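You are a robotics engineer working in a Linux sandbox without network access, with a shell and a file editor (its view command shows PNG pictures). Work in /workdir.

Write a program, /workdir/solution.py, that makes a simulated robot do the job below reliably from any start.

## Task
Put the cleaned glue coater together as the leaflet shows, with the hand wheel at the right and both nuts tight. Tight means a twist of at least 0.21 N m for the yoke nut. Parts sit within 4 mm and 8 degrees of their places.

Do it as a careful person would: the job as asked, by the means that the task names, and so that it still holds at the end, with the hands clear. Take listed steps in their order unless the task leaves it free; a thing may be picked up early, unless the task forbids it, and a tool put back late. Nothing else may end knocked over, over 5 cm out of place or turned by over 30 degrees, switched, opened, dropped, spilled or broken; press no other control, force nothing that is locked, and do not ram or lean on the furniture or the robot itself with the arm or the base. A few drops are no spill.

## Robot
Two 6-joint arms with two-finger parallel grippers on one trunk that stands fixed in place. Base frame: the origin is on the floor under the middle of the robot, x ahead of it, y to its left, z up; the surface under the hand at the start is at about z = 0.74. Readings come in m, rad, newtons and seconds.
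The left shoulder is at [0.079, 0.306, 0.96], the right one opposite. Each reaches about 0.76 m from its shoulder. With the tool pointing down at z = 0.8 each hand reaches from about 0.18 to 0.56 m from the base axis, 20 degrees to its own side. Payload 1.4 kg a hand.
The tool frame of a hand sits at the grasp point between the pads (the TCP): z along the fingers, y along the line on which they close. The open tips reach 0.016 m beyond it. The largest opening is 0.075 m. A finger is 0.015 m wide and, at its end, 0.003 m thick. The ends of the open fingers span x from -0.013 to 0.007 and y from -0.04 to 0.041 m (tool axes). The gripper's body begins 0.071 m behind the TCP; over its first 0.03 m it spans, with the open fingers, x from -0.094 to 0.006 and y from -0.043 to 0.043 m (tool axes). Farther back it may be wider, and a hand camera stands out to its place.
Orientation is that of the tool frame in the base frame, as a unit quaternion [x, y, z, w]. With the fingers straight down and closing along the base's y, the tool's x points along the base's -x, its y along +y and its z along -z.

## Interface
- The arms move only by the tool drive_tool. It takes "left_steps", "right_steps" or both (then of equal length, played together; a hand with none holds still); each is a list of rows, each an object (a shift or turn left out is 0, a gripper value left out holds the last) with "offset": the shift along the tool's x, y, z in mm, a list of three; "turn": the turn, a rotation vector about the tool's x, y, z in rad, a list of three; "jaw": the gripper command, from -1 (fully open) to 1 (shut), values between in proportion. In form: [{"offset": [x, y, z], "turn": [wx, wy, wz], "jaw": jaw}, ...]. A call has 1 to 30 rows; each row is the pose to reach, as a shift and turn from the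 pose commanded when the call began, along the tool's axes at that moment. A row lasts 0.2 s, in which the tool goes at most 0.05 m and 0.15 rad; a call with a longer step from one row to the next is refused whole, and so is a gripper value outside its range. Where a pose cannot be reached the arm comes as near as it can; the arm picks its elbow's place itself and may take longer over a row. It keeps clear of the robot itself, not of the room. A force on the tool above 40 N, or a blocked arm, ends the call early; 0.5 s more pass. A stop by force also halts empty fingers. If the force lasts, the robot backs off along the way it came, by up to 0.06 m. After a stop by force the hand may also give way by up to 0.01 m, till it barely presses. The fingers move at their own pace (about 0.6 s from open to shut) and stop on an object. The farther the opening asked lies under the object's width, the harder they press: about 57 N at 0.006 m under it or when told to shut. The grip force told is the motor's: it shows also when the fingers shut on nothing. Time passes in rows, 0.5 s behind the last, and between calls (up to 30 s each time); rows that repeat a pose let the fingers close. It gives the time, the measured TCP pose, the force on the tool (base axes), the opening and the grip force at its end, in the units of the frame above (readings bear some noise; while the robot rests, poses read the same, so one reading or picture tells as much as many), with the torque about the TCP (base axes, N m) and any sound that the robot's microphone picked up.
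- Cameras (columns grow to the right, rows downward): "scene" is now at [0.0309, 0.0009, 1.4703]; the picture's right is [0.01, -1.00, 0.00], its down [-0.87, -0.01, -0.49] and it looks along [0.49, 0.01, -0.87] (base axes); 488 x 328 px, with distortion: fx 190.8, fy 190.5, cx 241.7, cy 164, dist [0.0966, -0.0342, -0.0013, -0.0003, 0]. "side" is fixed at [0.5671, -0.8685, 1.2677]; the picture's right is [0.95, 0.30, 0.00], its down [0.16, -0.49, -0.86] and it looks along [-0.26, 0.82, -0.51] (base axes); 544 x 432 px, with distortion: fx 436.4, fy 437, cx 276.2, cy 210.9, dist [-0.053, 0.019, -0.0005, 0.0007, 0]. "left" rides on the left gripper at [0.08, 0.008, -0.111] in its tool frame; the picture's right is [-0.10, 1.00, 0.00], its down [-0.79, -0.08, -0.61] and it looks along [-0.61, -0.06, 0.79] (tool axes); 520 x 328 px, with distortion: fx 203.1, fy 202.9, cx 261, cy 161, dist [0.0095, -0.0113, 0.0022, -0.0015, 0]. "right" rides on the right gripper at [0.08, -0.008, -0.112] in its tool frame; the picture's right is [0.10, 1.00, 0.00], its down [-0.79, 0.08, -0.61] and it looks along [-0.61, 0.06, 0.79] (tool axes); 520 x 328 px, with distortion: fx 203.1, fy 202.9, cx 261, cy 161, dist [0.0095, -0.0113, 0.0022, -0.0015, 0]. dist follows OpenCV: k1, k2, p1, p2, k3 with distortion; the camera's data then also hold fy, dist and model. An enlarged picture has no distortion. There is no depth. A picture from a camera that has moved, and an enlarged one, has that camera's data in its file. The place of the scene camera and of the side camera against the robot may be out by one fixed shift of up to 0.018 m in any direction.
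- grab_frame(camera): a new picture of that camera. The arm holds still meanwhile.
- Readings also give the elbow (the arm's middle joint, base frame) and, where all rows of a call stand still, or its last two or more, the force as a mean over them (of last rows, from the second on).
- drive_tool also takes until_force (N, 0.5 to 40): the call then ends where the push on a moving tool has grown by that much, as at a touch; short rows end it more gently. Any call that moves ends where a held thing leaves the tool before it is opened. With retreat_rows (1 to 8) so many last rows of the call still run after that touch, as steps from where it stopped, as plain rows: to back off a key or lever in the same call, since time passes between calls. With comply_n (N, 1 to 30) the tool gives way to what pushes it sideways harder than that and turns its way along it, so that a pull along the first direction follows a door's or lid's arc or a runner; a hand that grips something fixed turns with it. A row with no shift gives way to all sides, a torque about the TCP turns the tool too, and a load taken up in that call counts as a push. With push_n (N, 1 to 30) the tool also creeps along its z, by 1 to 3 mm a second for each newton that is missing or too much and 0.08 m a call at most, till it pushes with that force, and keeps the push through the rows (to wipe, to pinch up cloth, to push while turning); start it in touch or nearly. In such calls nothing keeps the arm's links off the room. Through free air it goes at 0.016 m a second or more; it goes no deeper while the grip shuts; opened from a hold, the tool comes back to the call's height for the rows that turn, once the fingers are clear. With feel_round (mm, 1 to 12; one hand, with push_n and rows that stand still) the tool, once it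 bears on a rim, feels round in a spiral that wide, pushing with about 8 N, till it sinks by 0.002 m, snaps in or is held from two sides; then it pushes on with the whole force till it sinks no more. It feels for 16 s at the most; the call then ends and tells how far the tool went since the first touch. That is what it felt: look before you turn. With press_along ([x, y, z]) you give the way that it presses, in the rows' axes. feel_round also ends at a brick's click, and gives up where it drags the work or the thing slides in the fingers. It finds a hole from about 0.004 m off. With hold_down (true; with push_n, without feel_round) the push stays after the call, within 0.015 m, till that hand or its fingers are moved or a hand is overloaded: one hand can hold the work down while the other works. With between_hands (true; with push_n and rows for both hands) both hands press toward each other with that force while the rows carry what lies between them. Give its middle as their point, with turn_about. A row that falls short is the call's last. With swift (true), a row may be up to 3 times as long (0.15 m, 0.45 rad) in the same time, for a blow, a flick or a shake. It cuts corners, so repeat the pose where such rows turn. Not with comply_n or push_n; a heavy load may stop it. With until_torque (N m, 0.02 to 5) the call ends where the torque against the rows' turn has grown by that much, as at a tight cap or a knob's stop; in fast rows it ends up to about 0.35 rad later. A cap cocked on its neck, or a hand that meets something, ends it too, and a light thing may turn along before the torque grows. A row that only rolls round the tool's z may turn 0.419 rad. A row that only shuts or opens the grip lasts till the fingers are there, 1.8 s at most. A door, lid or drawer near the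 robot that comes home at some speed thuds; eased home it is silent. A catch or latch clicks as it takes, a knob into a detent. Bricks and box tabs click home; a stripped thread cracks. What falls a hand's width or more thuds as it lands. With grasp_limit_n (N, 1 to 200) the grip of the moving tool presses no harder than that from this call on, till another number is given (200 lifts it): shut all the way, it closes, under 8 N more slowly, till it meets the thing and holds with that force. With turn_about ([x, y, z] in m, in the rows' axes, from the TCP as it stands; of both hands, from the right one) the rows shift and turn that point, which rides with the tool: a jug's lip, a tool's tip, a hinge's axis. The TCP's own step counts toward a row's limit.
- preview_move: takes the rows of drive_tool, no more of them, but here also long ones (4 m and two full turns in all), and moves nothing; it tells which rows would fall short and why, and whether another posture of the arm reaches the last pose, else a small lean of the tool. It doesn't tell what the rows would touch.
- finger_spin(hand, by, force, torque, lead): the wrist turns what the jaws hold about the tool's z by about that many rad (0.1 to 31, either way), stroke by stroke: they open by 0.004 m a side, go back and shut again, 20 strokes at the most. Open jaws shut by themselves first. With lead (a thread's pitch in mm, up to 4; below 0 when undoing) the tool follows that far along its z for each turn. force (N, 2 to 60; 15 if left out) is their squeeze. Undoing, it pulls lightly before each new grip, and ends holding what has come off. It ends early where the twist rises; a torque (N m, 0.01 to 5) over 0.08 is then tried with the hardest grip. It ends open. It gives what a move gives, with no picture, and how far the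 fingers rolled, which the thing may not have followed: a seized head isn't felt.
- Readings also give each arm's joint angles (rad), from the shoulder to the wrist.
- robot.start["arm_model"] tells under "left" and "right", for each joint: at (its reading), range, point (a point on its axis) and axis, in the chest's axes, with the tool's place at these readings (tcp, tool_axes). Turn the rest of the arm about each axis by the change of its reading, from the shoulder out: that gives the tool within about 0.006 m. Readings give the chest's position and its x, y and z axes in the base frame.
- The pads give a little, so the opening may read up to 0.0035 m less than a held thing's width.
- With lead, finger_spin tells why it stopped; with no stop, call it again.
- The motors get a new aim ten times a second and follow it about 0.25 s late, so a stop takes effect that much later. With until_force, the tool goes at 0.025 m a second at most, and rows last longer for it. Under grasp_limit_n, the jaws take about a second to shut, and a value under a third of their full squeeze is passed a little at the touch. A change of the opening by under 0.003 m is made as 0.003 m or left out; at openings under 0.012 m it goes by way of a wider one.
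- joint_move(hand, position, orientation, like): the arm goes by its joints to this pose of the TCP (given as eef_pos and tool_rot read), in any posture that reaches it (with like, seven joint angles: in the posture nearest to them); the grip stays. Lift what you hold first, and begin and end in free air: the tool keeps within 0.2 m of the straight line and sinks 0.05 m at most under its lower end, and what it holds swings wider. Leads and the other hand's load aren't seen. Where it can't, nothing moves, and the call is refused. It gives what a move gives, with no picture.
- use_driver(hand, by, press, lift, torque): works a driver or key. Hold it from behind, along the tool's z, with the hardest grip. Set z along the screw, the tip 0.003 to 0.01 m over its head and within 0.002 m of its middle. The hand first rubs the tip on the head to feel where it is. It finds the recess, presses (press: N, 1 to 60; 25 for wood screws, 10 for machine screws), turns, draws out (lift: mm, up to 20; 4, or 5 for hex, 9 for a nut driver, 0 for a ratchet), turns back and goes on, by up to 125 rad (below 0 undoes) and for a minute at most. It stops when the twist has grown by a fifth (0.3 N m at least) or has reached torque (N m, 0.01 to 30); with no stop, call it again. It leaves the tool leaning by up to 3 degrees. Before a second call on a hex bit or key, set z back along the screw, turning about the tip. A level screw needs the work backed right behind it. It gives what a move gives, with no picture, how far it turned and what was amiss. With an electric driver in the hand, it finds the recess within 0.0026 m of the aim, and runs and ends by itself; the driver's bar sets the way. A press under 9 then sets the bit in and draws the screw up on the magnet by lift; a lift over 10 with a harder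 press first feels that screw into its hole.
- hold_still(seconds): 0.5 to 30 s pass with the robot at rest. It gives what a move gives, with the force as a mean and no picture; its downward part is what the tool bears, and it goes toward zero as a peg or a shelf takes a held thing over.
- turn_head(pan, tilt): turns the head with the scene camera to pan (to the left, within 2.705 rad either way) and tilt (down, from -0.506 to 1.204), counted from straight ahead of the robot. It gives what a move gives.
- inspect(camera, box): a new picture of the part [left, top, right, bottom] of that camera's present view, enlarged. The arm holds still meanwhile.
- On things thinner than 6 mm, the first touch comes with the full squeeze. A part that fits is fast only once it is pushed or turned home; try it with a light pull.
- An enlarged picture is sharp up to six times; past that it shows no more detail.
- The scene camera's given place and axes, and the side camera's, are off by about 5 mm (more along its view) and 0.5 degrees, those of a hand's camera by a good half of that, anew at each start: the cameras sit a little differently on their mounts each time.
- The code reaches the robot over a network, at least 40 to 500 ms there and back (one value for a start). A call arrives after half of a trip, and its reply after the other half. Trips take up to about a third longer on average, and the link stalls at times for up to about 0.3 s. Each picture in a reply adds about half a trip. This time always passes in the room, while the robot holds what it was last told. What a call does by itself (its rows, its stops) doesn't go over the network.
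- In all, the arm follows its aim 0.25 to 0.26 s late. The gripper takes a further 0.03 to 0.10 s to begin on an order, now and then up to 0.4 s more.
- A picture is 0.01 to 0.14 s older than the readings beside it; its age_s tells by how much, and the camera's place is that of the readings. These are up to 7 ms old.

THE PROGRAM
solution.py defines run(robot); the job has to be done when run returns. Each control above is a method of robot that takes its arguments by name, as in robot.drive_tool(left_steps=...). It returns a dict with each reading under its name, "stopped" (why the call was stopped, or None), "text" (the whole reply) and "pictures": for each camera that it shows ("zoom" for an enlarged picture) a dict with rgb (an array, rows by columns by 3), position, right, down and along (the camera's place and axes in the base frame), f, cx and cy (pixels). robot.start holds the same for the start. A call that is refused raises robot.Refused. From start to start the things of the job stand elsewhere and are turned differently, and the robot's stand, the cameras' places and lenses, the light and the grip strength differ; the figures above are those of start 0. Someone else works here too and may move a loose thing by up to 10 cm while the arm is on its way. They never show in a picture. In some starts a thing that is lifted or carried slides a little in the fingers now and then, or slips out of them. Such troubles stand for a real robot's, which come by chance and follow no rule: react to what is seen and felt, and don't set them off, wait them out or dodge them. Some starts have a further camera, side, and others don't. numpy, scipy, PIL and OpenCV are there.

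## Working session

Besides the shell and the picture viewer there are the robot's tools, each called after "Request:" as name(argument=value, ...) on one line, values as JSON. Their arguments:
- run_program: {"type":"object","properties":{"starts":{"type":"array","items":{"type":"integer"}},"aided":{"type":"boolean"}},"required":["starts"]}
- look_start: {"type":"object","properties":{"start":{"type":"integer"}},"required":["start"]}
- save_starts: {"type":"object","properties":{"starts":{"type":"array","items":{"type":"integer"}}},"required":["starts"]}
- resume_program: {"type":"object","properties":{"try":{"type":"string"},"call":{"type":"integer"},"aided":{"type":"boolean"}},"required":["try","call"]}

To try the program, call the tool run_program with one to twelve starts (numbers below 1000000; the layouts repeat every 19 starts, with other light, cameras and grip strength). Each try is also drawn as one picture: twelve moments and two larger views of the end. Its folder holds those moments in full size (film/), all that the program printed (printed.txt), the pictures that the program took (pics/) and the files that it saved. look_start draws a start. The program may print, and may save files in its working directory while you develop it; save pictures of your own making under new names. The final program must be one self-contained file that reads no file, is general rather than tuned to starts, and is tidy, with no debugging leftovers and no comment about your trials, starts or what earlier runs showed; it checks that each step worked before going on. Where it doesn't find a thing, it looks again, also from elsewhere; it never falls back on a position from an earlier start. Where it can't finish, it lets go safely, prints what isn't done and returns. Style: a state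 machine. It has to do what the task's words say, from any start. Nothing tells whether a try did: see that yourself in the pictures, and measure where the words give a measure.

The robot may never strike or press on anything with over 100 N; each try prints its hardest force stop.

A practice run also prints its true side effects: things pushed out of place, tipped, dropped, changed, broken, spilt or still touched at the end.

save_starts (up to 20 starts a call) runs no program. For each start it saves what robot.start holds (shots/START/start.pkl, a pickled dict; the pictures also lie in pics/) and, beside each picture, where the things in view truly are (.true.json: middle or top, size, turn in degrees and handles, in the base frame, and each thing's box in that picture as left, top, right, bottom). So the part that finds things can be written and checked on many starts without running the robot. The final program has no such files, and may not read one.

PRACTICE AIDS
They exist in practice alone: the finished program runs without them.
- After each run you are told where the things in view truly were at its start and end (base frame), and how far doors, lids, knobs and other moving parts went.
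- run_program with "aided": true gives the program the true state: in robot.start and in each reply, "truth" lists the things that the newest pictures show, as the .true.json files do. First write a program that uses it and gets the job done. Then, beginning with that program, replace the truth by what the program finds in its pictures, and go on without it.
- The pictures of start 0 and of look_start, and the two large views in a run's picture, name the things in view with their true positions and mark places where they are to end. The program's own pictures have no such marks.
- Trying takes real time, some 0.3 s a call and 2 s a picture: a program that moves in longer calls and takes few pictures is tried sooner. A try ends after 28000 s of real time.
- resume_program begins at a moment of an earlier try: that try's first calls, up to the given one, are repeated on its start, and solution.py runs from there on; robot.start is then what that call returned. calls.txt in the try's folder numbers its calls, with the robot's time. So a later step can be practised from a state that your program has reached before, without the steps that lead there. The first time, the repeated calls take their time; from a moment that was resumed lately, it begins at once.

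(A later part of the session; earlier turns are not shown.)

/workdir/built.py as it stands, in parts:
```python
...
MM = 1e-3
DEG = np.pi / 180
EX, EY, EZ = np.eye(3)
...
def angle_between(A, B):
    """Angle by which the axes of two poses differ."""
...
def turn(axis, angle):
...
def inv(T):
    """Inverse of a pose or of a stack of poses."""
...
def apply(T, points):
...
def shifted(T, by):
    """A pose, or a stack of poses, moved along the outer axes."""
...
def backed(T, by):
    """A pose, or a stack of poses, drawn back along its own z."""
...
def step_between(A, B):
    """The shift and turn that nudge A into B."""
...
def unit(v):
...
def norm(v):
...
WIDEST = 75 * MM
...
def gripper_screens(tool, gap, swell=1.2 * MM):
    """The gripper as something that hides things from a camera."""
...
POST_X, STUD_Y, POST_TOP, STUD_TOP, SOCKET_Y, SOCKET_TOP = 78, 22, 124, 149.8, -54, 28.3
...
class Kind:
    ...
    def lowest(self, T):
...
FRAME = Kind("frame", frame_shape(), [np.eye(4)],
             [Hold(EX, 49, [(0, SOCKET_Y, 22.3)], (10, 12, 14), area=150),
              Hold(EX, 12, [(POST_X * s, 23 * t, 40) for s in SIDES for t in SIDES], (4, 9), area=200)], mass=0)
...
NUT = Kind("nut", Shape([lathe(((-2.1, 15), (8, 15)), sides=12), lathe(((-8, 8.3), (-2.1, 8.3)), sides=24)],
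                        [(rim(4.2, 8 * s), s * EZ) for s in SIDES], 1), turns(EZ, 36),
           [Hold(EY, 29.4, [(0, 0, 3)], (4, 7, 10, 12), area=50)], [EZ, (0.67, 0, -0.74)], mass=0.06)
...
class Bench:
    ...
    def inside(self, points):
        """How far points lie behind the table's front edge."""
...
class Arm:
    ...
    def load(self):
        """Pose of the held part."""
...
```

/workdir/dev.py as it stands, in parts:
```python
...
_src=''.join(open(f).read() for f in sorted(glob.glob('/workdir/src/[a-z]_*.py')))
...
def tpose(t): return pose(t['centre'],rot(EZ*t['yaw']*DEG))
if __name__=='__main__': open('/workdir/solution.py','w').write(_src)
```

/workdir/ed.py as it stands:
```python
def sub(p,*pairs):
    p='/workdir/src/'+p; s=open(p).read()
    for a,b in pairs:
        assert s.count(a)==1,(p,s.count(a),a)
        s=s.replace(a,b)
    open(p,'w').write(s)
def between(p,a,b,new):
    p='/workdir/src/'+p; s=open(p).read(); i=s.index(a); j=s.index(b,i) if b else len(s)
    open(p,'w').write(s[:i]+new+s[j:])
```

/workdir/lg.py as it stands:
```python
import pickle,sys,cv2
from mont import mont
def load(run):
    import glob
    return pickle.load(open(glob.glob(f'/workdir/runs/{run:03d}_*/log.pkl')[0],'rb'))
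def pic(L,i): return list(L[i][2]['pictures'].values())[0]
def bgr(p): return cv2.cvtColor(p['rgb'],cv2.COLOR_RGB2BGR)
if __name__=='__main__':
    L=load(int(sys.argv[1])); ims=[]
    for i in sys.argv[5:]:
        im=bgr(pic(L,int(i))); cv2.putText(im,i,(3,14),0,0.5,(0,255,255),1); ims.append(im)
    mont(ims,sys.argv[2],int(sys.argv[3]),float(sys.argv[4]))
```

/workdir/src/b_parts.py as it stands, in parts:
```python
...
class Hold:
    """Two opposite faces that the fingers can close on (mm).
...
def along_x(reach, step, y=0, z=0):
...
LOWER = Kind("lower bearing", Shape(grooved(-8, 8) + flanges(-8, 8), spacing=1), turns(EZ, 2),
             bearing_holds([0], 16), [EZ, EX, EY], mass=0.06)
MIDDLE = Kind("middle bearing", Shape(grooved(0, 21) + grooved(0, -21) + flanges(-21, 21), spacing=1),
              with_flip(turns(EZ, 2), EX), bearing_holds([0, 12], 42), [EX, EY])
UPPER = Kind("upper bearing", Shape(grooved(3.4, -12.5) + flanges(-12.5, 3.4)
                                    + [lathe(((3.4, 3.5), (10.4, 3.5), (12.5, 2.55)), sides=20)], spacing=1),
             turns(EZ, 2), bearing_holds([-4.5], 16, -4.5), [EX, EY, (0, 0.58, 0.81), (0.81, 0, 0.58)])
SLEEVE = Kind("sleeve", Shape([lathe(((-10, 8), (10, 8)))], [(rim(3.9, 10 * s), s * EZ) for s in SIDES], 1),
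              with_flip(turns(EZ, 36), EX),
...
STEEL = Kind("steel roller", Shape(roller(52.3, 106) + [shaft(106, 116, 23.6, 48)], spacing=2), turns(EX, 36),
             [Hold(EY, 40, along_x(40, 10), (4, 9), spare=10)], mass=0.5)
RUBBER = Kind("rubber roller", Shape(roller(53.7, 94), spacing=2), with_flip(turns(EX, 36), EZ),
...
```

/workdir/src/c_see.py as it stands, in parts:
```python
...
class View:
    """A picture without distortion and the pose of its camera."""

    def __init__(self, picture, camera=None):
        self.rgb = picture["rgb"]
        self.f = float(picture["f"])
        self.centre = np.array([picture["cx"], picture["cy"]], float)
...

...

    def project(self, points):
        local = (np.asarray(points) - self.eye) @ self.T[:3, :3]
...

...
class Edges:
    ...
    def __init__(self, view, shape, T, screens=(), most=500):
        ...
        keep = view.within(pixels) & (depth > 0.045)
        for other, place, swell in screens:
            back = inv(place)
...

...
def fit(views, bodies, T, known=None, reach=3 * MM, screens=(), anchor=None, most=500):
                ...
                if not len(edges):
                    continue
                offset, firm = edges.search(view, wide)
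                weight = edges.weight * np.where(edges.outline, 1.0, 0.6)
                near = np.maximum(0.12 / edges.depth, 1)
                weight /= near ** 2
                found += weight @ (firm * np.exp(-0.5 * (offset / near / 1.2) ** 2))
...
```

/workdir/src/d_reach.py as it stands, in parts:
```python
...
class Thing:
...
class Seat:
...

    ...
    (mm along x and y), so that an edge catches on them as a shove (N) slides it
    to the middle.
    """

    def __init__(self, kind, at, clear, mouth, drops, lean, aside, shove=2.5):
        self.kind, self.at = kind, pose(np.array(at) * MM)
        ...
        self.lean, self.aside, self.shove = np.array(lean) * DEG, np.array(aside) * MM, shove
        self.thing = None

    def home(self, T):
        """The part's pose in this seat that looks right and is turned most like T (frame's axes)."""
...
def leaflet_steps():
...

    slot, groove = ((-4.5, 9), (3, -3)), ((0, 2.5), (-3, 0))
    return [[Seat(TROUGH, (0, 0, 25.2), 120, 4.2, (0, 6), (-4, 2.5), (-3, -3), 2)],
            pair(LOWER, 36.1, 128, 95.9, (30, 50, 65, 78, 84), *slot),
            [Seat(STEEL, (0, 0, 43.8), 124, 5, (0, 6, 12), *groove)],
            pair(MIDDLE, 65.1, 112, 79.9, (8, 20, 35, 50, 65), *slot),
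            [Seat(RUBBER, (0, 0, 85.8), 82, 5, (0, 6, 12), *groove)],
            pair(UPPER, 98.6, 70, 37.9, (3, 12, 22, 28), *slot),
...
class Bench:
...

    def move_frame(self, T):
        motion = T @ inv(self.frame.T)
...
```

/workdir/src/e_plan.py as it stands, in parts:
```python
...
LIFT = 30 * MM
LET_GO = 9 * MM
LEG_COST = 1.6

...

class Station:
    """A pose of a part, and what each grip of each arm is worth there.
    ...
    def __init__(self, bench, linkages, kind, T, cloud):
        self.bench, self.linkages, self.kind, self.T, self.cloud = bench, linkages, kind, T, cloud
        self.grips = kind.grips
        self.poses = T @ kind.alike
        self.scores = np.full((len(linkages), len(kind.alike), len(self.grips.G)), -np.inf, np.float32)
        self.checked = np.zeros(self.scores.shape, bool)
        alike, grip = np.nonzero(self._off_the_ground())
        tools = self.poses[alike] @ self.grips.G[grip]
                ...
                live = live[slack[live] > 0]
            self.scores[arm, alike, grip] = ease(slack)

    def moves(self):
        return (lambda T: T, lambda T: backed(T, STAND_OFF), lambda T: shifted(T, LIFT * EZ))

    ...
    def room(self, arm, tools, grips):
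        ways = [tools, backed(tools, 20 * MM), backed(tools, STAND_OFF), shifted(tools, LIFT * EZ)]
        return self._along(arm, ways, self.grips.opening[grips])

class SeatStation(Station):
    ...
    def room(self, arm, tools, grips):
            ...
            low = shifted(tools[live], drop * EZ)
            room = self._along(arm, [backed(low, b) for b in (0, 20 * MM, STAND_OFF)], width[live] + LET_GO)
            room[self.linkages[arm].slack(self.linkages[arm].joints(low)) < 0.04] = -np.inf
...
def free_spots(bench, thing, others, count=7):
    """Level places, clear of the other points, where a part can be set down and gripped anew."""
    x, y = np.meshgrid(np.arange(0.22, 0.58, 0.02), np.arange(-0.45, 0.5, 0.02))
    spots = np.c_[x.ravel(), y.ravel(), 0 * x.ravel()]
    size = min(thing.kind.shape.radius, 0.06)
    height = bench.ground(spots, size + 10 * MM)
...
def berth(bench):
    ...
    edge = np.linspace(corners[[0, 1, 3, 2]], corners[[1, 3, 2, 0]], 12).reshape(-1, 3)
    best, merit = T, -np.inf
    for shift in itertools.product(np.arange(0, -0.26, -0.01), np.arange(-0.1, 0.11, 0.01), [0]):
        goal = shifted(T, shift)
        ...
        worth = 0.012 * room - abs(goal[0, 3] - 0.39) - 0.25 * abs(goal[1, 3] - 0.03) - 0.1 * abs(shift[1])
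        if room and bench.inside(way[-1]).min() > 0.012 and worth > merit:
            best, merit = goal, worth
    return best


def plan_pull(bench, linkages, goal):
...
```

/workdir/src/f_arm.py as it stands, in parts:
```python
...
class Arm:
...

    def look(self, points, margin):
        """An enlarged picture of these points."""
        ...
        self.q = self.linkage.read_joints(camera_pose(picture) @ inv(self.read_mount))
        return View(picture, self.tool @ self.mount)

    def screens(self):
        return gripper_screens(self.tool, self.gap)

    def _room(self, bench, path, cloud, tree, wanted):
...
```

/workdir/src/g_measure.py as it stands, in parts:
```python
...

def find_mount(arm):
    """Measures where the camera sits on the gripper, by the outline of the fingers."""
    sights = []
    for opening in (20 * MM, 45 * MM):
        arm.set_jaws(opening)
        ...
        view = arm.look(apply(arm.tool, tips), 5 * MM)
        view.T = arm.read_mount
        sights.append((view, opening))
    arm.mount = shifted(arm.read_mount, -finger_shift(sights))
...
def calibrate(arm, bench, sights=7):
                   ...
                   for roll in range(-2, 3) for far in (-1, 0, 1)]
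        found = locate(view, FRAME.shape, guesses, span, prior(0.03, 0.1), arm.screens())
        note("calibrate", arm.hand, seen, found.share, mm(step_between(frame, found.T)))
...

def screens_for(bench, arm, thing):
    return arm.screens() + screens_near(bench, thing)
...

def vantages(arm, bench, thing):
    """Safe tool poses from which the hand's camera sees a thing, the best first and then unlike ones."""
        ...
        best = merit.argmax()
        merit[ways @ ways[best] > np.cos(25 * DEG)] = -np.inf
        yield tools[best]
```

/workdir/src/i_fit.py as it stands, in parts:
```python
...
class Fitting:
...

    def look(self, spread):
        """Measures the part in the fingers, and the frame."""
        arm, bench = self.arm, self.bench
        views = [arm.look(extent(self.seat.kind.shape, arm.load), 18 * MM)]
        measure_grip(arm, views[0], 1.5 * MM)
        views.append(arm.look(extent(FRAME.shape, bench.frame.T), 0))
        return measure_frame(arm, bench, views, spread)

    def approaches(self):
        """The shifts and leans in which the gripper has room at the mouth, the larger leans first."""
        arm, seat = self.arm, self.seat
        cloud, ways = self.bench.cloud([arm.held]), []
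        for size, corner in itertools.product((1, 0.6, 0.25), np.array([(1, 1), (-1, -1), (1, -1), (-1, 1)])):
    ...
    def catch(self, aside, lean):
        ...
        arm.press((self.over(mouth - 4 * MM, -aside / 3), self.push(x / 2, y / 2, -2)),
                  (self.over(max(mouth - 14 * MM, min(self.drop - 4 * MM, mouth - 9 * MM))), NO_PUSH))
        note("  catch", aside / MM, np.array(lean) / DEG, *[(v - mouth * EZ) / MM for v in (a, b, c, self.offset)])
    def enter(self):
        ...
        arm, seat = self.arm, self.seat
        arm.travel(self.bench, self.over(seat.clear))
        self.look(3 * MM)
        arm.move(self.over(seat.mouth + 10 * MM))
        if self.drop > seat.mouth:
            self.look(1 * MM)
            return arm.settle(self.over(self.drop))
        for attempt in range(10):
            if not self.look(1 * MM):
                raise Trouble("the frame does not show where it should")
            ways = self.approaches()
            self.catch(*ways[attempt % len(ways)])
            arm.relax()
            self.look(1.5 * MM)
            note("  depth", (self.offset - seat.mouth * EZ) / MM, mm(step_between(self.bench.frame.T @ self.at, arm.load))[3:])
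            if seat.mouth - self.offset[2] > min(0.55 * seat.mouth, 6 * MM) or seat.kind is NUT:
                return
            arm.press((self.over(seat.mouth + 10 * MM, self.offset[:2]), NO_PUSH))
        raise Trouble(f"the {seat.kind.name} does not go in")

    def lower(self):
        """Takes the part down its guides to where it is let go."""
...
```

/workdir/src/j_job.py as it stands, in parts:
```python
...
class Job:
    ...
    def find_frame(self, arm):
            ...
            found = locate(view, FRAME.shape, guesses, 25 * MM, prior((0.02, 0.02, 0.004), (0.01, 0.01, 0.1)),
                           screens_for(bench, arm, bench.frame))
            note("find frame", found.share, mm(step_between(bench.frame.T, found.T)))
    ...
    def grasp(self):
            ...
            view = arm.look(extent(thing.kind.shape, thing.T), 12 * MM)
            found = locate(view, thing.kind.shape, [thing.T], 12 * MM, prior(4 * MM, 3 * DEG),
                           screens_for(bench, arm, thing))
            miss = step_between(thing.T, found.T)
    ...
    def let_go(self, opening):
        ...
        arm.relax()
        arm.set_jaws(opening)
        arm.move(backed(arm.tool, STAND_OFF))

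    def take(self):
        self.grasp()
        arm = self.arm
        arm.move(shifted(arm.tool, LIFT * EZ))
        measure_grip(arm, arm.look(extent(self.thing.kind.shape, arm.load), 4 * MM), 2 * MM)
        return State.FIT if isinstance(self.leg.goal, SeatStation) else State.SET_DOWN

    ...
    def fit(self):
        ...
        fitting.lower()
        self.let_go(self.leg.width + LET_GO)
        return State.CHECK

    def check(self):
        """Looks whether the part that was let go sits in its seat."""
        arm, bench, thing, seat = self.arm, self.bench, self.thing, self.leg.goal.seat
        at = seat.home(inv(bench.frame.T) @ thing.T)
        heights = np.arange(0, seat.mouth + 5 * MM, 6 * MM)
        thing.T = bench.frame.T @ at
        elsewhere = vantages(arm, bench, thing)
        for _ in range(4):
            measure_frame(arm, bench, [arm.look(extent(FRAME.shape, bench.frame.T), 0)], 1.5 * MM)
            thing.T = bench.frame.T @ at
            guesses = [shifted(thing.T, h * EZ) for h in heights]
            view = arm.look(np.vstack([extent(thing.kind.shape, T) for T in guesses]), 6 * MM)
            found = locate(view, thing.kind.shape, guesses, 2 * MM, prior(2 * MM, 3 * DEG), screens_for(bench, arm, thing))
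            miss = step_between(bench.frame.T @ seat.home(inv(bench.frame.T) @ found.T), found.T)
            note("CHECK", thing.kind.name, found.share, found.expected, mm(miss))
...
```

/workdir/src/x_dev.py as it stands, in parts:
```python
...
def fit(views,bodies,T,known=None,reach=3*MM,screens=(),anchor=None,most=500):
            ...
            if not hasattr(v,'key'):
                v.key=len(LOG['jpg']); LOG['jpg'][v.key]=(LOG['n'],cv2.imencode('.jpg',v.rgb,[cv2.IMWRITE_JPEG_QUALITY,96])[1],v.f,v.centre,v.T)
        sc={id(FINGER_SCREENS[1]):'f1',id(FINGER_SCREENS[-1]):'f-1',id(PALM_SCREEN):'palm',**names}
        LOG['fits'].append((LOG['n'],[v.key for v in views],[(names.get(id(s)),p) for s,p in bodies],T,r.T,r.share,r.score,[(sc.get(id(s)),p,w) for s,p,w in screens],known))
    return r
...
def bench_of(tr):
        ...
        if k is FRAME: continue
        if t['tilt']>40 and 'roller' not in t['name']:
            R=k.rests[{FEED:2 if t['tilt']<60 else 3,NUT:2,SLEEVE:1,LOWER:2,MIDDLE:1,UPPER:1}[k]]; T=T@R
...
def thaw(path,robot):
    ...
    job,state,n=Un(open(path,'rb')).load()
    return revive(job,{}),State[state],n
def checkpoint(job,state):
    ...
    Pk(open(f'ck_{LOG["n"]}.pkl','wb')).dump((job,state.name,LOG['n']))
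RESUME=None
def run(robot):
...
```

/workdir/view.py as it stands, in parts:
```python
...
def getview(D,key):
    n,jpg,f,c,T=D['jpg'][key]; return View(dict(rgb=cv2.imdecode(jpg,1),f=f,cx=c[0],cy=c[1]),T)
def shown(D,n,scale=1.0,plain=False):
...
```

View /workdir/v/a.png

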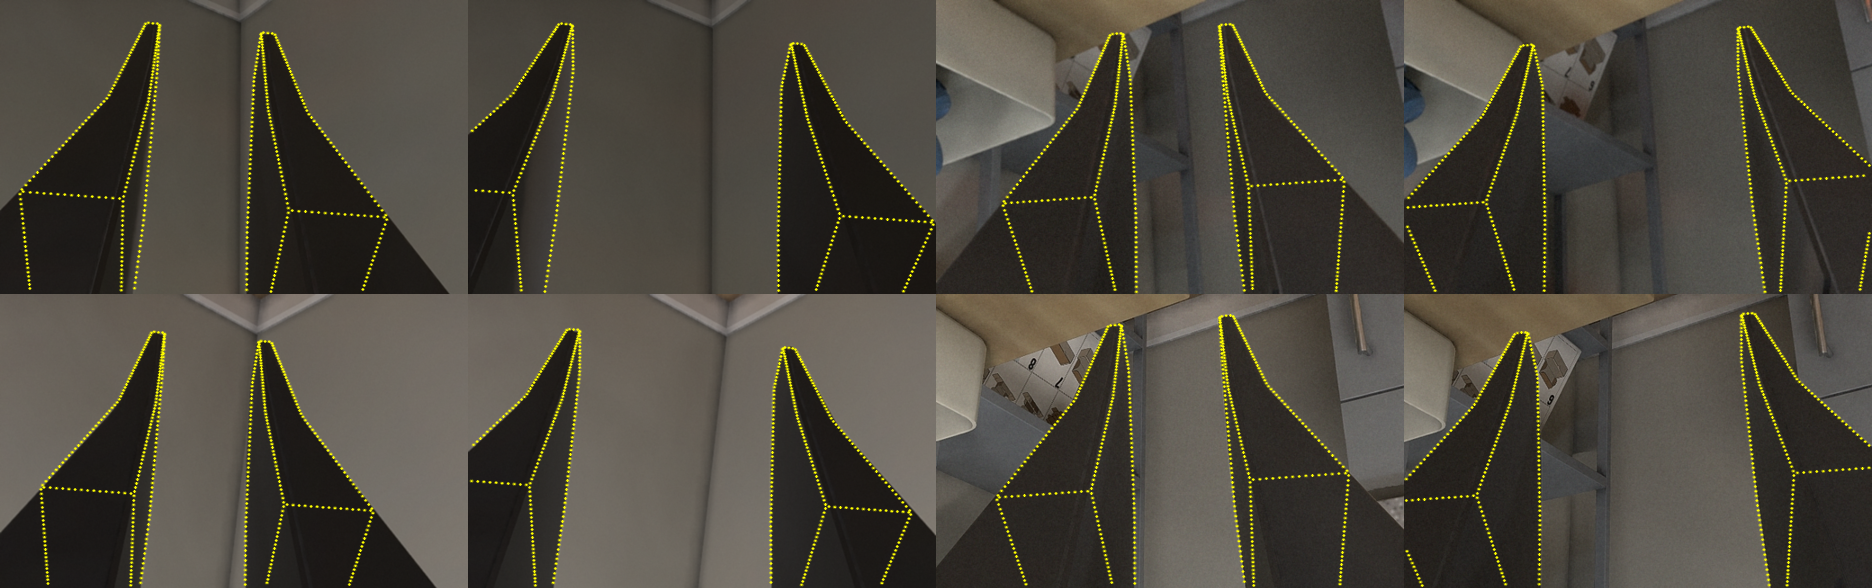

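```bash
cd /workdir; cat > /tmp/e.py <<'E'
from ed import *
sub('c_see.py',
('''    """A picture without distortion and the pose of its camera."""

    def __init__(self, picture, camera=None):
        self.rgb = picture["rgb"]
''','''    """A picture without distortion, the pose of its camera, and what stands before that."""

    def __init__(self, picture, camera=None, screens=()):
        self.rgb, self.screens = picture["rgb"], list(screens)
'''),
('''    def project(self, points):''','''    def carry(self, motion):
        self.T = motion @ self.T
        self.screens = [(shape, motion @ T, swell) for shape, T, swell in self.screens]

    def project(self, points):'''),
('for other, place, swell in screens:','for other, place, swell in [*screens, *view.screens]:'))
sub('f_arm.py',('''        return View(picture, self.tool @ self.mount)

    def screens(self):
        return gripper_screens(self.tool, self.gap)
''','''        return View(picture, self.tool @ self.mount, gripper_screens(self.tool, self.gap))
'''))
sub('g_measure.py',('(20 * MM, 45 * MM)','(20 * MM, 55 * MM)'),('        view.T = arm.read_mount\n','        view.T, view.screens = arm.read_mount, []\n'),
('''            continue
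        span = ''','''            continue
        if arm.mount is arm.read_mount:
            find_mount(arm)
            arm.set_jaws(WIDEST)
        span = '''),
('prior(0.03, 0.1), arm.screens())','prior(0.03, 0.1))'))
between('g_measure.py','def screens_for(','def vantages','''def sight_frame(bench, views, spread):
    """The motion that takes the frame from its known pose to where it shows, or None."""
    T, screens = bench.frame.T, screens_near(bench, bench.frame)
    found = fit(views, [(FRAME.shape, ALONE)], T, prior(spread, spread / 0.25), 1.5 * spread, screens)
    if found.share < 0.55:
        wider = prior(3 * spread, spread / 0.1)
        start = locate(views[-1], FRAME.shape, [T], 12 * MM, wider, screens).T
        found = max(found, fit(views, [(FRAME.shape, ALONE)], start, wider, 2 * MM, screens), key=lambda f: f.score)
    note("frame", found.share, mm(step_between(T, found.T)))
    return found.T @ inv(T) if found.share > 0.4 else None


def measure_grip(arm, bench, view, spread):
    """Fits the held part between the fingers, where it may have slid; tells whether it showed."""
    held, tool = arm.held, arm.tool
    held.T, shape, screens = arm.load, held.kind.shape, screens_near(bench, held)

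    def loose(by):
        return prior((by, 0.4 * MM, by), (1.2 * DEG, by / 0.025, 1.2 * DEG), tool)

    found = fit([view], [(shape, ALONE)], held.T, loose(spread), 1.5 * spread, screens)
    if found.share < 0.62:
        slid = [tool @ turn(EY, a * 7 * DEG) @ arm.grip for a in range(-3, 4)]
        other = locate(view, shape, slid, 8 * MM, loose(3 * MM), screens)
        if other.share > found.share + 0.06 and abs((inv(tool) @ other.T - arm.grip)[1, 3]) < 2 * MM:
            found = other
    note("grip", found.share, found.expected, mm(step_between(arm.grip, inv(tool) @ found.T)))
    if found.share > 0.4 and found.found > 150:
        arm.grip, held.T = inv(tool) @ found.T, found.T
    return found.share > 0.3


def find_in_seat(arm, bench, thing, seat):
    """Where a part that was let go in its seat shows from two or three sides, or None."""
    shape, frame = thing.kind.shape, bench.frame.T
    thing.T = frame @ seat.home(inv(frame) @ thing.T)
    guesses = [shifted(thing.T, h * EZ) for h in np.arange(0, seat.mouth + 8 * MM, 5 * MM)]
    views, best, screens = [], None, screens_near(bench, thing)
    for tool in itertools.islice(vantages(arm, bench, thing), 5):
        try:
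            arm.travel(bench, tool)
        except NoWay:
            continue
        pair = [arm.look(extent(shape, thing.T), 10 * MM), arm.look(extent(FRAME.shape, frame), 0)]
        motion = sight_frame(bench, pair, 2 * MM)
        if motion is None:
            continue
        for view in pair:
            view.carry(inv(motion))
        views.append(pair[0])
        if len(views) > 1:
            known = prior(3 * MM, 4 * DEG)
            best = fit(views, [(shape, ALONE)], thing.T, known, 3 * MM, screens)
            if best.share < 0.6:
                views.append(pair[1])
                starts = [locate(view, shape, guesses, 4 * MM, known, screens).T for view in (views[0], *pair)]
                best = max([best] + [fit(views, [(shape, ALONE)], T, known, 3 * MM, screens) for T in starts],
                           key=lambda f: f.share * (f.found > 100))
            note("CHECK", thing.kind.name, best.share, best.expected, mm(step_between(inv(frame) @ thing.T, inv(frame) @ best.T)), seat.off(inv(frame) @ best.T))
            if len(views) > 3 or best.share > 0.45 and seat.off(inv(frame) @ best.T) < 1:
                break
    return best.T if best and best.share > 0.4 else None


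''')
sub('g_measure.py',('''        merit[ways @ ways[best] > np.cos(25 * DEG)] = -np.inf
''','''        merit[ways @ ways[best] > np.cos(20 * DEG)] = -np.inf
        merit -= 0.6 * np.maximum(ways @ ways[best], 0.4)
'''))
sub('d_reach.py',('''    def home(self, T):''','''    def off(self, T):
        """How far a pose (frame's axes) is from this seat; under 1 the part sits in it."""
        home = self.home(T)
        middle = np.vstack([np.diag(self.kind.shape.low), np.diag(self.kind.shape.high)])
        lifted = (apply(T, middle) - apply(home, middle))[:, 2].max()
        return max(lifted / (2.4 * MM), norm((T - home)[:2, 3]) / (3.4 * MM), angle_between(T, home) / (7 * DEG))

    def home(self, T):'''),
('120, 4.2, (0, 6), (-4','120, 4.2, (0,), (-4'),('124, 5, (0, 6, 12), *groove','124, 5, (0, 3), *groove'),('82, 5, (0, 6, 12), *groove','82, 5, (0, 3), *groove'),
('((0, 2.5), (-3, 0))','((0, 3), (-3, 0))'))
sub('e_plan.py',('''class Station:''','''def outlook(tools):
    """Worth of the hand camera's view, which should come from above."""
    down = tools[:, 2, :3] @ unit((0.08, 0, -0.111))
    return -1.8 * np.maximum(0.72 - down, 0)


class Station:'''),
('self.scores[arm, alike, grip] = ease(slack)','self.scores[arm, alike, grip] = ease(slack) + outlook(tools)'),
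('''        self.grips = kind.grips
''','''        self.grips = kind.grips
        self.lift = LIFT
        if kind is not FRAME and bench.in_frame(T):
            self.lift = max(bench.frame.place[2] + (STUD_TOP + 12) * MM - kind.lowest(T), LIFT)
'''),
('lambda T: shifted(T, LIFT * EZ))','lambda T: shifted(T, self.lift * EZ))'),
('''        ways = [tools, backed(tools, 20 * MM), backed(tools, STAND_OFF), shifted(tools, LIFT * EZ)]
        return''','''        ways = [tools, backed(tools, 20 * MM), backed(tools, STAND_OFF)]
        ways += [shifted(tools, h * EZ) for h in np.arange(self.lift, 10 * MM, -25 * MM)]
        return'''))
sub('d_reach.py',('''    def move_frame(self''','''    def in_frame(self, T):
        x, y, _ = apply(inv(self.frame.T), T[:3, 3])
        return abs(x) < 0.1 and abs(y) < 0.045

    def move_frame(self'''))
between('i_fit.py','    def look(self','    def approaches','''    def look(self, spread):
        """Measures the part in the fingers, and the frame."""
        arm, bench = self.arm, self.bench
        views = [arm.look(extent(self.seat.kind.shape, arm.load), 10 * MM)]
        measure_grip(arm, bench, views[0], 1 * MM)
        views.append(arm.look(extent(FRAME.shape, bench.frame.T), 0))
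        motion = sight_frame(bench, views, spread)
        if motion is not None:
            bench.move_frame(motion @ bench.frame.T)
        return motion is not None

''')
between('i_fit.py','        arm.travel(self.bench, self.over(seat.clear))','    def lower','''        arm.travel(self.bench, self.over(seat.clear))
        if not self.look(3 * MM):
            raise Trouble("the frame does not show where it was")
        arm.move(self.over(seat.mouth + 10 * MM))
        for attempt in range(10):
            self.look(1 * MM)
            ways = self.approaches()
            self.catch(*ways[(seat.tries + attempt) % len(ways)])
            arm.relax()
            if seat.mouth < 6 * MM:
                return
            self.look(1.5 * MM)
            note("  depth", (self.offset - seat.mouth * EZ) / MM, mm(step_between(self.bench.frame.T @ self.at, arm.load))[3:])
            if seat.mouth - self.offset[2] > min(0.55 * seat.mouth, 6 * MM) or seat.kind is NUT:
                return
            arm.press((self.over(seat.mouth + 10 * MM, self.offset[:2]), NO_PUSH))
        raise Trouble(f"the {seat.kind.name} does not go in")

''')
sub('d_reach.py',('        self.thing = None\n','        self.thing, self.tries = None, 0\n'))
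sub('j_job.py',('''            find_mount(arm)
            arm.opening = WIDEST
''',''),('screens_for(bench, arm, bench.frame)','screens_near(bench, bench.frame)'),
('''prior(4 * MM, 3 * DEG),
                           screens_for(bench, arm, thing))''','''prior(4 * MM, 3 * DEG),
                           screens_near(bench, thing))'''),
('''        arm.move(shifted(arm.tool, LIFT * EZ))
        measure_grip(arm, arm.look(extent(self.thing.kind.shape, arm.load), 4 * MM), 2 * MM)
''','''        arm.move(shifted(arm.tool, self.leg.start.lift * EZ))
        measure_grip(arm, self.bench, arm.look(extent(self.thing.kind.shape, arm.load), 6 * MM), 2 * MM)
'''))
between('j_job.py','    def check(self)',None,'''    def check(self):
        """Looks whether the part that was let go sits in its seat."""
        bench, thing, seat = self.bench, self.thing, self.leg.goal.seat
        seat.tries += 1
        T = find_in_seat(self.arm, bench, thing, seat)
        if T is None:
            raise Trouble(f"the {thing.kind.name} does not show in its seat")
        if seat.off(inv(bench.frame.T) @ T) < 1:
            thing.seat, seat.thing = seat, thing
        else:
            note("NOT SEATED")
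            thing.T = T
        return State.CHOOSE
''')
sub('x_dev.py',("v.f,v.centre,v.T)","v.f,v.centre,v.T)"),
("""        LOG['fits'].append((LOG['n'],[v.key for v in views],""","""        for v in views: LOG['jpg'][v.key]=LOG['jpg'][v.key][:4]+(v.T,[(sc.get(id(s)),p,w) for s,p,w in v.screens])
        LOG['fits'].append((LOG['n'],[v.key for v in views],"""))
s=open('view.py').read()
s=s.replace("n,jpg,f,c,T=D['jpg'][key]; return View(dict(rgb=cv2.imdecode(jpg,1),f=f,cx=c[0],cy=c[1]),T)","n,jpg,f,c,T,*sc=D['jpg'][key]; return View(dict(rgb=cv2.imdecode(jpg,1),f=f,cx=c[0],cy=c[1]),T,[(SH[a],p,w) for a,p,w in (sc[0] if sc else [])])")
open('view.py','w').write(s)
E
python3 /tmp/e.py; cat > /tmp/m.py <<'E'
from dev import *
job,st,n=thaw('runs/015_start18/ck_60.pkl',None); b=job.bench
g=berth(b); print(b.frame.place,g[:3,3]); b.reserved=swept(b.frame.T,g); way=cKDTree(b.reserved[:,:2])
for t in b.things[1:]:
    d=way.query(t.cloud[:,:2])[0].min()
    if d<0.03:
        print(t.kind.name,t.place,d); R=rest_poses(b,t); print(len(R),free_spots(b,t,np.vstack([b.cloud([t]),b.reserved])))
        s=Station(b,job.linkages,t.kind,t.T,b.cloud([t])); print(np.isfinite(s.scores).sum((1,2))); print(plan_aside(b,job.linkages,t))
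E
OMP_NUM_THREADS=1 python3 /tmp/m.py
```

```text
[0.574 0.044 0.74 ] [0.404 0.074 0.74 ]
feed table [0.371 0.203 0.773] 0.0003171366131716491
0 []
[ 505 2806]
None
```

```bash
cd /workdir; cat > /tmp/e.py <<'E'
from ed import *
sub('e_plan.py',('np.arange(-0.45, 0.5, 0.02)','np.arange(-0.5, 0.64, 0.02)'),('min(thing.kind.shape.radius, 0.06)','min(thing.kind.shape.radius, 0.035)'),('count=7','count=9'),
('''    best, merit = T, -np.inf
''','''    near = [cKDTree(t.cloud[::6, :2]) for t in bench.things[1:] if abs(t.place[1] - T[1, 3]) < 0.3]
    best, merit = T, -np.inf
'''),
('''        if room and bench.inside(way[-1]).min() > 0.012 and worth > merit:
            best, merit = goal, worth
''','''        if room and bench.inside(way[-1]).min() > 0.012 and worth > merit:
            worth -= 0.025 * sum(tree.query(way[..., :2])[0].min() < 21 * MM for tree in near)
            if worth > merit:
                best, merit = goal, worth
'''))
E
python3 /tmp/e.py; OMP_NUM_THREADS=1 python3 /tmp/m.py; python3 dev.py
```

```text
[0.574 0.044 0.74 ] [0.404 0.074 0.74 ]
feed table [0.371 0.203 0.773] 0.0003171366131716491
298 [array([ 0.4  , -0.32 ,  0.749]), array([ 0.44 , -0.12 ,  0.749]), array([0.36, 0.58, 0.74]), array([0.46, 0.58, 0.74]), array([ 0.42, -0.5 ,  0.74]), array([0.56, 0.58, 0.74]), array([ 0.56, -0.5 ,  0.74])]
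[ 505 2806]
[<dev.Leg object at 0x7f43a74bf110>]
```

Request:
run_program(starts=[11,18], aided=true)

```text
start 11: the program ran to its end; ended at 533 s after 268 calls; force stops 0; side effects: none; picture: runs/016_start11/film.png
truly, at the start (base frame, m): coater frame middle [0.499, 0.113, 0.814], turned -1.0 degrees; glue trough middle [0.324, 0.551, 0.757], turned 3.0 degrees; feed table middle [0.301, 0.294, 0.773], turned 98.0 degrees; steel roller middle [0.43, 0.382, 0.777], turned -90.0 degrees; rubber roller middle [0.51, 0.393, 0.777], turned -90.0 degrees; yoke middle [0.584, 0.383, 0.761], turned -90.0 degrees; lower bearing middle [0.3, -0.164, 0.757], turned -178.0 degrees; middle bearing middle [0.588, -0.322, 0.77], turned 36.0 degrees; upper bearing middle [0.396, -0.348, 0.759], turned 128.0 degrees; spring sleeve middle [0.289, -0.075, 0.759], turned -49.0 degrees; lower bearing middle [0.439, -0.076, 0.757], turned -44.0 degrees; middle bearing middle [0.331, -0.331, 0.77], turned -35.0 degrees; upper bearing middle [0.419, -0.253, 0.761], turned -153.0 degrees; spring sleeve middle [0.475, -0.231, 0.759], turned -135.0 degrees; yoke nut middle [0.705, -0.155, 0.748], turned 88.0 degrees; yoke nut middle [0.538, -0.195, 0.757], turned 30.0 degrees
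truly, at the end (base frame, m): coater frame middle [0.395, 0.046, 0.814], turned -1.0 degrees; glue trough middle [0.328, 0.129, 0.779], turned -54.0 degrees; feed table middle [0.301, 0.294, 0.773], turned 98.0 degrees; steel roller middle [0.388, 0.15, 0.767], turned -61.0 degrees; rubber roller middle [0.51, 0.393, 0.777], turned -90.0 degrees; yoke middle [0.584, 0.383, 0.761], turned -90.0 degrees; lower bearing middle [0.316, 0.065, 0.776], turned 179.0 degrees; middle bearing middle [0.588, -0.322, 0.77], turned 36.0 degrees; upper bearing middle [0.396, -0.348, 0.759], turned 128.0 degrees; spring sleeve middle [0.289, -0.075, 0.759], turned -49.0 degrees; lower bearing middle [0.473, 0.064, 0.776], turned -1.0 degrees; middle bearing middle [0.331, -0.331, 0.77], turned -35.0 degrees; upper bearing middle [0.419, -0.253, 0.761], turned -153.0 degrees; spring sleeve middle [0.475, -0.231, 0.759], turned -135.0 degrees; yoke nut middle [0.705, -0.155, 0.748], turned 88.0 degrees; yoke nut middle [0.538, -0.195, 0.757], turned 30.0 degrees
crash

start 18: the program ran to its end; ended at 449 s after 199 calls; force stops 0; side effects: none; picture: runs/016_start18/film.png
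truly, at the start (base frame, m): coater frame middle [0.556, 0.047, 0.814], turned -99.0 degrees; glue trough middle [0.371, 0.407, 0.76], turned 38.0 degrees; feed table middle [0.371, 0.203, 0.773], turned -100.0 degrees; steel roller middle [0.476, 0.354, 0.777], turned -90.0 degrees; rubber roller middle [0.556, 0.365, 0.777], turned -90.0 degrees; yoke middle [0.63, 0.355, 0.761], turned -90.0 degrees; lower bearing middle [0.517, -0.394, 0.755], turned -128.0 degrees; middle bearing middle [0.473, -0.202, 0.77], turned -174.0 degrees; upper bearing middle [0.368, -0.175, 0.761], turned -98.0 degrees; spring sleeve middle [0.339, -0.399, 0.75], turned -92.0 degrees; lower bearing middle [0.534, -0.098, 0.757], turned -82.0 degrees; middle bearing middle [0.43, -0.201, 0.77], turned -146.0 degrees; upper bearing middle [0.492, -0.251, 0.761], turned 147.0 degrees; spring sleeve middle [0.507, -0.298, 0.759], turned -138.0 degrees; yoke nut middle [0.601, -0.232, 0.757], turned 117.0 degrees; yoke nut middle [0.611, -0.356, 0.757], turned -125.0 degrees
truly, at the end (base frame, m): coater frame middle [0.393, 0.08, 0.814], turned -98.0 degrees; glue trough middle [0.411, 0.076, 0.765], turned -99.0 degrees; feed table middle [0.357, 0.58, 0.765], turned -180.0 degrees; steel roller middle [0.476, 0.354, 0.777], turned -90.0 degrees; rubber roller middle [0.556, 0.365, 0.777], turned -90.0 degrees; yoke middle [0.63, 0.355, 0.761], turned -90.0 degrees; lower bearing middle [0.517, -0.394, 0.755], turned -128.0 degrees; middle bearing middle [0.473, -0.202, 0.77], turned -174.0 degrees; upper bearing middle [0.368, -0.175, 0.761], turned -98.0 degrees; spring sleeve middle [0.339, -0.399, 0.75], turned -92.0 degrees; lower bearing middle [0.399, 0.0, 0.776],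 turned -99.0 degrees; middle bearing middle [0.43, -0.201, 0.77], turned -146.0 degrees; upper bearing middle [0.492, -0.251, 0.761], turned 147.0 degrees; spring sleeve middle [0.507, -0.298, 0.759], turned -138.0 degrees; yoke nut middle [0.601, -0.232, 0.757], turned 117.0 degrees; yoke nut middle [0.611, -0.356, 0.757], turned -125.0 degrees
```

```bash
cd /workdir; cat > notes.sh <<'E'
#!/bin/bash
# notes.sh RUN FROM TO [pattern]
awk -v a=${2:-0} -v b=${3:-99999} '($1+0>=a && $1+0<=b) || $1+0==0' runs/$1/notes.txt | grep -v "calibrate\|STATE\|  pull\|settled\|  gap" | grep -E "${4:-.}" | sed 's/  */ /g; s/\[ /[/g' | cut -c1-170
E
chmod +x notes.sh; ./notes.sh 016_start11 90 | grep -v " frame 0.[5-9]"; echo; ./notes.sh 016_start18 165 | tail -22
```

```text
94 TRUE [0.395 0.064 0.74 ] -1.0 0 believed [0.395 0.064 0.742] -0.65
94 PLAN trough 1 left 1.5 -2.73 0.0 0.64
97 take trough 0.51 [3.1 2.9 -2.1 -1.1 0.8 -0.6]
102 grip 0.64 1268.4 [0.4 0.4 0.4 -1. -2.2 -0.1]
105 grip 0.68 1170.3 [0.1 0.4 -0.1 -1.1 -0.5 -0.5]
108 grip 0.74 329.51 [0.3 -0. -0.1 0.1 0.9 0.3]
116 catch [3. 3.] [4. -2.5] [1.849 4.333 5.121] [2.168 3.24 1.63 ] [-3.05 -3.091 -1.994] [-0.239 -0.872 -3.011]
126 CHECK trough 0.69 3049.72 [-0.3 -1.1 0.5 -0.6 -0. -0.2] 0.32
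127 TRUE glue trough [-1. -1. 25.] 0.0 0
127 PLAN lower bearing 1 right 20.0 -3.1 10.0 9.81
131 take lower bearing 0.83 [-3.2 3.9 -1.7 0.8 -0.1 0.4]
136 grip 0.73 1504.46 [0.2 -0.1 -1.3 0.1 0.5 -1.2]
138 grip 0.74 1286.02 [-0.2 0.1 0.5 -0.3 0.7 -0.3]
141 grip 0.73 1139.38 [0.1 -0.1 -0.1 0. 0.2 0.3]
149 catch [3. -3.] [-4.5 9. ] [2.316 -3.274 4.709] [2.679 -3.495 -0.729] [-2.252 1.92 -1.075] [-1.268 -1.128 -1.671]
151 grip 0.73 1037.84 [0.3 -0. -0.5 -0.1 -0.3 0.1]
152 depth [-4.349 -1.889 -0.501] [0.5 0.8 -0.4]
154 grip 0.72 1095.41 [-0. -0. 0.1 0.1 0.1 0. ]
162 catch [-3. 3.] [4.5 -9. ] [-2.037 3.429 5.547] [-2.714 2.285 -2.09 ] [5.752 -3.005 -1.516] [3.552 -4.289 -2.884]
164 grip 0.72 949.05 [-0.2 0. 0.2 0.3 0.3 0. ]
165 depth [2.424 -5.731 -0.832] [-1. -1.7 -0.1]
167 grip 0.72 1211.88 [-0.2 0.2 0.3 -0.6 -0.2 -0.1]
174 catch [3. 3.] [4.5 9. ] [2.547 3.196 6.22 ] [2.912 3.46 -3.1 ] [-1.854 0.868 -4.842] [0.647 2.188 -13.784]
176 grip 0.71 833.01 [0.3 -0.1 -0.5 0.1 -0.7 0.3]
177 depth [-0.539 0.694 -12.312] [1.4 -0.2 -0.6]
178 down 50.0 [1.858 0.21 49.024]
189 CHECK lower bearing 0.81 1560.1 [-0.2 0.3 -0. -0.4 -0.2 -1.4] 0.2
190 TRUE lower bearing [-78. -0. 36.] 179.0 0
190 PLAN lower bearing 1 right 20.0 -4.72 30.0 30.22
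192 take lower bearing 0.79 [0.1 1.7 0.9 0.1 -0.2 -0.5]
199 grip 0.8 1494.3 [-0.5 0.3 0.8 -0.8 0.3 -0.7]
201 grip 0.78 1259.75 [-0.1 0. 0.2 0.2 -0.1 0.1]
204 grip 0.75 1247.83 [-0.1 -0.1 0.1 0.2 -0.1 0.1]
211 catch [-3. 3.] [4.5 -9. ] [-2.795 2.437 5.375] [-2.316 3.034 -1.253] [5.574 -1.95 -1.253] [0.9 3.257 -13.49 ]
213 grip 0.76 791.24 [0.2 0. -0.3 -0.3 0. -0.3]
214 depth [-0.52 1.639 -14.086] [0.2 -0.4 0.3]
215 down 30.0 [3.312 0.388 32.211]
227 CHECK lower bearing 0.79 1391.0 [-0.2 -0.4 0.5 -0.6 -0.6 -0.7] 0.26
228 TRUE lower bearing [-78. -0. 36.] 179.0 0
228 TRUE lower bearing [77. 1. 36.] 0.0 0
228 PLAN steel roller 1 left 40.0 -3.42 14.11 10.11
232 take steel roller 0.53 [0.1 -2.6 -1.1 0.1 -0.1 -0.6]
237 grip 0.58 744.98 [-0.3 -0. 0.4 0. -1.2 -0. ]
240 grip 0.61 729.61 [0.1 -0.1 -0.4 0. 0.3 -0.3]
243 grip 0.57 586.86 [-0. 0.1 0.2 0. -0.4 0.1]
250 catch [3. -0.] [-0. -3.] [2.891 1.126 6.417] [4.891 -0.445 -0.509] [-1.286 -0.538 -2.596] [-0.439 -0.311 -4.893]
261 CHECK steel roller 0.12 1862.55 [5.1 0.2 -3.1 1. 2.9 -4. ] 1.5
265 CHECK steel roller 0.17 3097.41 [-5.4 3.7 1.1 1.8 2.3 2.4] 2.01
265 TROUBLE the steel roller does not show in its seat
266 TRUE steel roller [-9. 86. 27.] -60.0 152
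268 Traceback (most recent call last):
 File "solution.py", line 2225, in run
 job.run(state)
 ~~~~~~~^^^^^^^
 File "solution.py", line 1924, in run
 state = getattr(self, state.name.lower())()
 File "solution.py", line 2171, in search
 for t in bench_of(LOG['last']).things[1:]:
 ~~~~~~~~^^^^^^^^^^^^^
 File "solution.py", line 2149, in bench_of
 R=k.rests[{FEED:2 if t['tilt']<60 else 3,NUT:2,SLEEVE:1,LOWER:2,MIDDLE:1,UPPER:1}[k]]; T=T@R
 ~~~~~~~~~~~~~~~~~~~~~~~~~~~~~~~~~~~~~~~~~~~~~~~~~~~~~~~~~~~~~~~~~~~~~~~^^^
KeyError: <<run_path>.Kind object at 0x7f9eaccd0410>

165 grip 0.86 1089.83 [-0. 0. 0. -0. -0. -0.]
166 frame 0.68 [-0.9 1. -0.6 -0.2 -0.2 -0. ]
173 catch [-3. 3.] [4.5 -9. ] [-2.303 3.68 2.921] [-2.995 3.73 0.545] [2.738 -0.943 -1.253] [0.84 2.203 -10.762]
175 grip 0.84 1014.82 [0.7 -0.1 -0.8 -0.3 0.2 -0.3]
176 frame 0.62 [0.4 -0.6 1.2 0.2 0.1 -0. ]
176 depth [-0.595 0.593 -10.365] [-0.1 -0.4 0.5]
177 down 50.0 [0.16 0.674 50.717]
184 frame 0.7 [-1.5 -1.5 -0.8 -0.4 0.2 -0.1]
187 frame 0.66 [-2. -0.7 -1.6 -0.2 0.1 0.1]
187 CHECK lower bearing 0.73 1621.03 [-0.4 0. -0.3 0.2 0.1 -0.4] 0.13
188 TRUE lower bearing [78. -1. 36.] -1.0 0
188 PLAN lower bearing 2 right 20.0 -5.29 5.0 5.0
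191 take lower bearing 0.27 [1.2 -1.1 -4.5 -1.9 -7. -4.3]
191 TROUBLE the lower bearing is not where it was
193 PLAN lower bearing 2 right 20.0 -5.29 5.0 5.0
195 take lower bearing 0.19 [-1.6 1.5 1.2 4.3 -4.1 -2. ]
195 TROUBLE the lower bearing is not where it was
197 PLAN lower bearing 2 right 20.0 -5.29 5.0 5.0
199 take lower bearing 0.26 [1.1 -1. -3.8 -1.5 -6. -4. ]
199 TROUBLE the lower bearing is not where it was
```

```bash
cd /workdir; python3 - <<'E'
import pickle,numpy as np
D=pickle.load(open('runs/016_start11/trace.pkl','rb'))
for i in range(249,257):
    n,kw,r=D['trace'][i]; print(i+1,n,np.round(r.get('left_eef_pos',[]),4),r.get('left_finger_gap'),r.get('left_grasp_force'),r.get('left_force'),kw.get('left_steps',[{}])[-1].get('jaw'),r['stopped'])
E
grep -n "^25[0-9] TEXT" runs/016_start11/notes.txt | head -3; ls runs/016_start11/film
```

```text
250 drive_tool [0.38   0.0631 0.7919] 0.0395 54.3 [-1.8, 1.0, -0.7] 1.0 None
251 drive_tool [0.38   0.0624 0.7926] 0.0395 54.1 [0.1, -0.3, -3.3] 1.0 None
252 drive_tool [0.3795 0.0622 0.7921] 0.0395 53.8 [1.8, -0.9, -0.7] 1.0 None
253 drive_tool [0.3798 0.0624 0.792 ] 0.0441 0.0 [-0.3, 0.2, -0.4] -0.30666666666666687 None
254 drive_tool [0.3669 0.0674 0.8344] 0.0441 0.0 [1.2, -0.5, -5.7] -0.30666666666666687 None
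255 drive_tool [0.3939 0.0611 0.8773] 0.0445 0.1 [-0.7, -0.3, -4.4] -0.30666666666666687 None
256 drive_tool [0.3954 0.0585 0.8509] 0.0445 0.0 [0.0, -0.1, -3.2] -0.30666666666666687 None
257 inspect [] None None None None None
00_0s.png
01_27s.png
02_55s.png
03_79s.png
04_106s.png
05_135s.png
06_176s.png
07_234s.png
08_294s.png
09_365s.png
10_460s.png
11_533s.png
```

```bash
cd /workdir; cat > /tmp/e.py <<'E'
from ed import *
sub('b_parts.py',('''[Hold(EY, 40, along_x(40, 10), (4, 9), spare=10)], mass=0.5)''','''[Hold(EY, 40, along_x(40, 10), (10,), area=80, spare=10)], mass=0.5)'''))
sub('d_reach.py',('lean, aside, shove=2.5):','lean, aside, shove=2.5, spare=9):'),
('''        self.thing, self.tries''','''        self.spare = spare * MM
        self.thing, self.tries'''),('    to the middle.\n','    to the middle.  The fingers then open by spare.\n'),
('124, 5, (0, 3), *groove)','124, 5, (0, 3), *groove, spare=5)'))
sub('e_plan.py',('LET_GO = 9 * MM\n',''),('width[live] + LET_GO','width[live] + seat.spare'))
sub('j_job.py',('self.leg.width + LET_GO','self.leg.width + fitting.seat.spare'),
('''        arm.set_jaws(opening)
''','''        arm.set_jaws(opening)
        if arm.gap < opening - 2.5 * MM:
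            arm.set_jaws(arm.gap - 3 * MM)
'''))
sub('i_fit.py',('max(mouth - 14 * MM, min(self.drop - 4 * MM, mouth - 9 * MM))','max(mouth - 14 * MM, self.drop - 3 * MM)'))
sub('x_dev.py',("    return revive(job,{}),State[state],n","""    job=revive(job,{})
    for a,b in zip(sum(job.steps,[]),sum(leaflet_steps(),[])):
        a.__dict__.update({k:v for k,v in b.__dict__.items() if k not in('thing','tries')})
    for k,v in Job.DEFAULTS.items(): job.__dict__.setdefault(k,v)
    return job,State[state],n"""),("RESUME=None","Job.DEFAULTS={}\nRESUME=None"),
("if t['tilt']>40 and 'roller' not in t['name']","if t['tilt']>40 and k in(FEED,NUT,SLEEVE,LOWER,MIDDLE,UPPER)"))
s=open('dev.py').read()
s=s.replace("open('/workdir/solution.py','w').write(_src)","open('/workdir/solution.py','w').write(_src.replace('RESUME=None','RESUME=%r'%('/workdir/runs/%s/ck_%s.pkl'%tuple(sys.argv[1:3]) if len(sys.argv)>2 else None)))")
open('dev.py','w').write(s)
E
python3 /tmp/e.py; python3 dev.py 016_start11 228; grep -n "^RESUME" solution.py; ls runs/016_start11/ck_22*
```

```text
2225:RESUME='/workdir/runs/016_start11/ck_228.pkl'
runs/016_start11/ck_228.pkl
```

Request:
resume_program(try="016_start11", call=228, aided=true)

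```text
start 11: the program ran to its end; ended at 555 s after 47 calls; force stops 0; side effects: none; picture: runs/017_start11/film.png
truly, at the start (base frame, m): coater frame middle [0.499, 0.113, 0.814], turned -1.0 degrees; glue trough middle [0.324, 0.551, 0.757], turned 3.0 degrees; feed table middle [0.301, 0.294, 0.773], turned 98.0 degrees; steel roller middle [0.43, 0.382, 0.777], turned -90.0 degrees; rubber roller middle [0.51, 0.393, 0.777], turned -90.0 degrees; yoke middle [0.584, 0.383, 0.761], turned -90.0 degrees; lower bearing middle [0.3, -0.164, 0.757], turned -178.0 degrees; middle bearing middle [0.588, -0.322, 0.77], turned 36.0 degrees; upper bearing middle [0.396, -0.348, 0.759], turned 128.0 degrees; spring sleeve middle [0.289, -0.075, 0.759], turned -49.0 degrees; lower bearing middle [0.439, -0.076, 0.757], turned -44.0 degrees; middle bearing middle [0.331, -0.331, 0.77], turned -35.0 degrees; upper bearing middle [0.419, -0.253, 0.761], turned -153.0 degrees; spring sleeve middle [0.475, -0.231, 0.759], turned -135.0 degrees; yoke nut middle [0.705, -0.155, 0.748], turned 88.0 degrees; yoke nut middle [0.538, -0.195, 0.757], turned 30.0 degrees
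truly, at the end (base frame, m): coater frame middle [0.395, 0.046, 0.814], turned -1.0 degrees; glue trough middle [0.386, 0.074, 0.78], turned 1.0 degrees; feed table middle [0.301, 0.294, 0.773], turned 98.0 degrees; steel roller middle [0.405, 0.067, 0.798], turned -2.0 degrees; rubber roller middle [0.51, 0.393, 0.777], turned -90.0 degrees; yoke middle [0.584, 0.383, 0.761], turned -90.0 degrees; lower bearing middle [0.317, 0.065, 0.776], turned 179.0 degrees; middle bearing middle [0.588, -0.322, 0.77], turned 36.0 degrees; upper bearing middle [0.396, -0.348, 0.759], turned 128.0 degrees; spring sleeve middle [0.289, -0.075, 0.759], turned -49.0 degrees; lower bearing middle [0.473, 0.064, 0.776], turned 0.0 degrees; middle bearing middle [0.331, -0.331, 0.77], turned -35.0 degrees; upper bearing middle [0.419, -0.253, 0.761], turned -153.0 degrees; spring sleeve middle [0.475, -0.231, 0.759], turned -135.0 degrees; yoke nut middle [0.705, -0.155, 0.748], turned 88.0 degrees; yoke nut middle [0.538, -0.195, 0.757], turned 30.0 degrees
```

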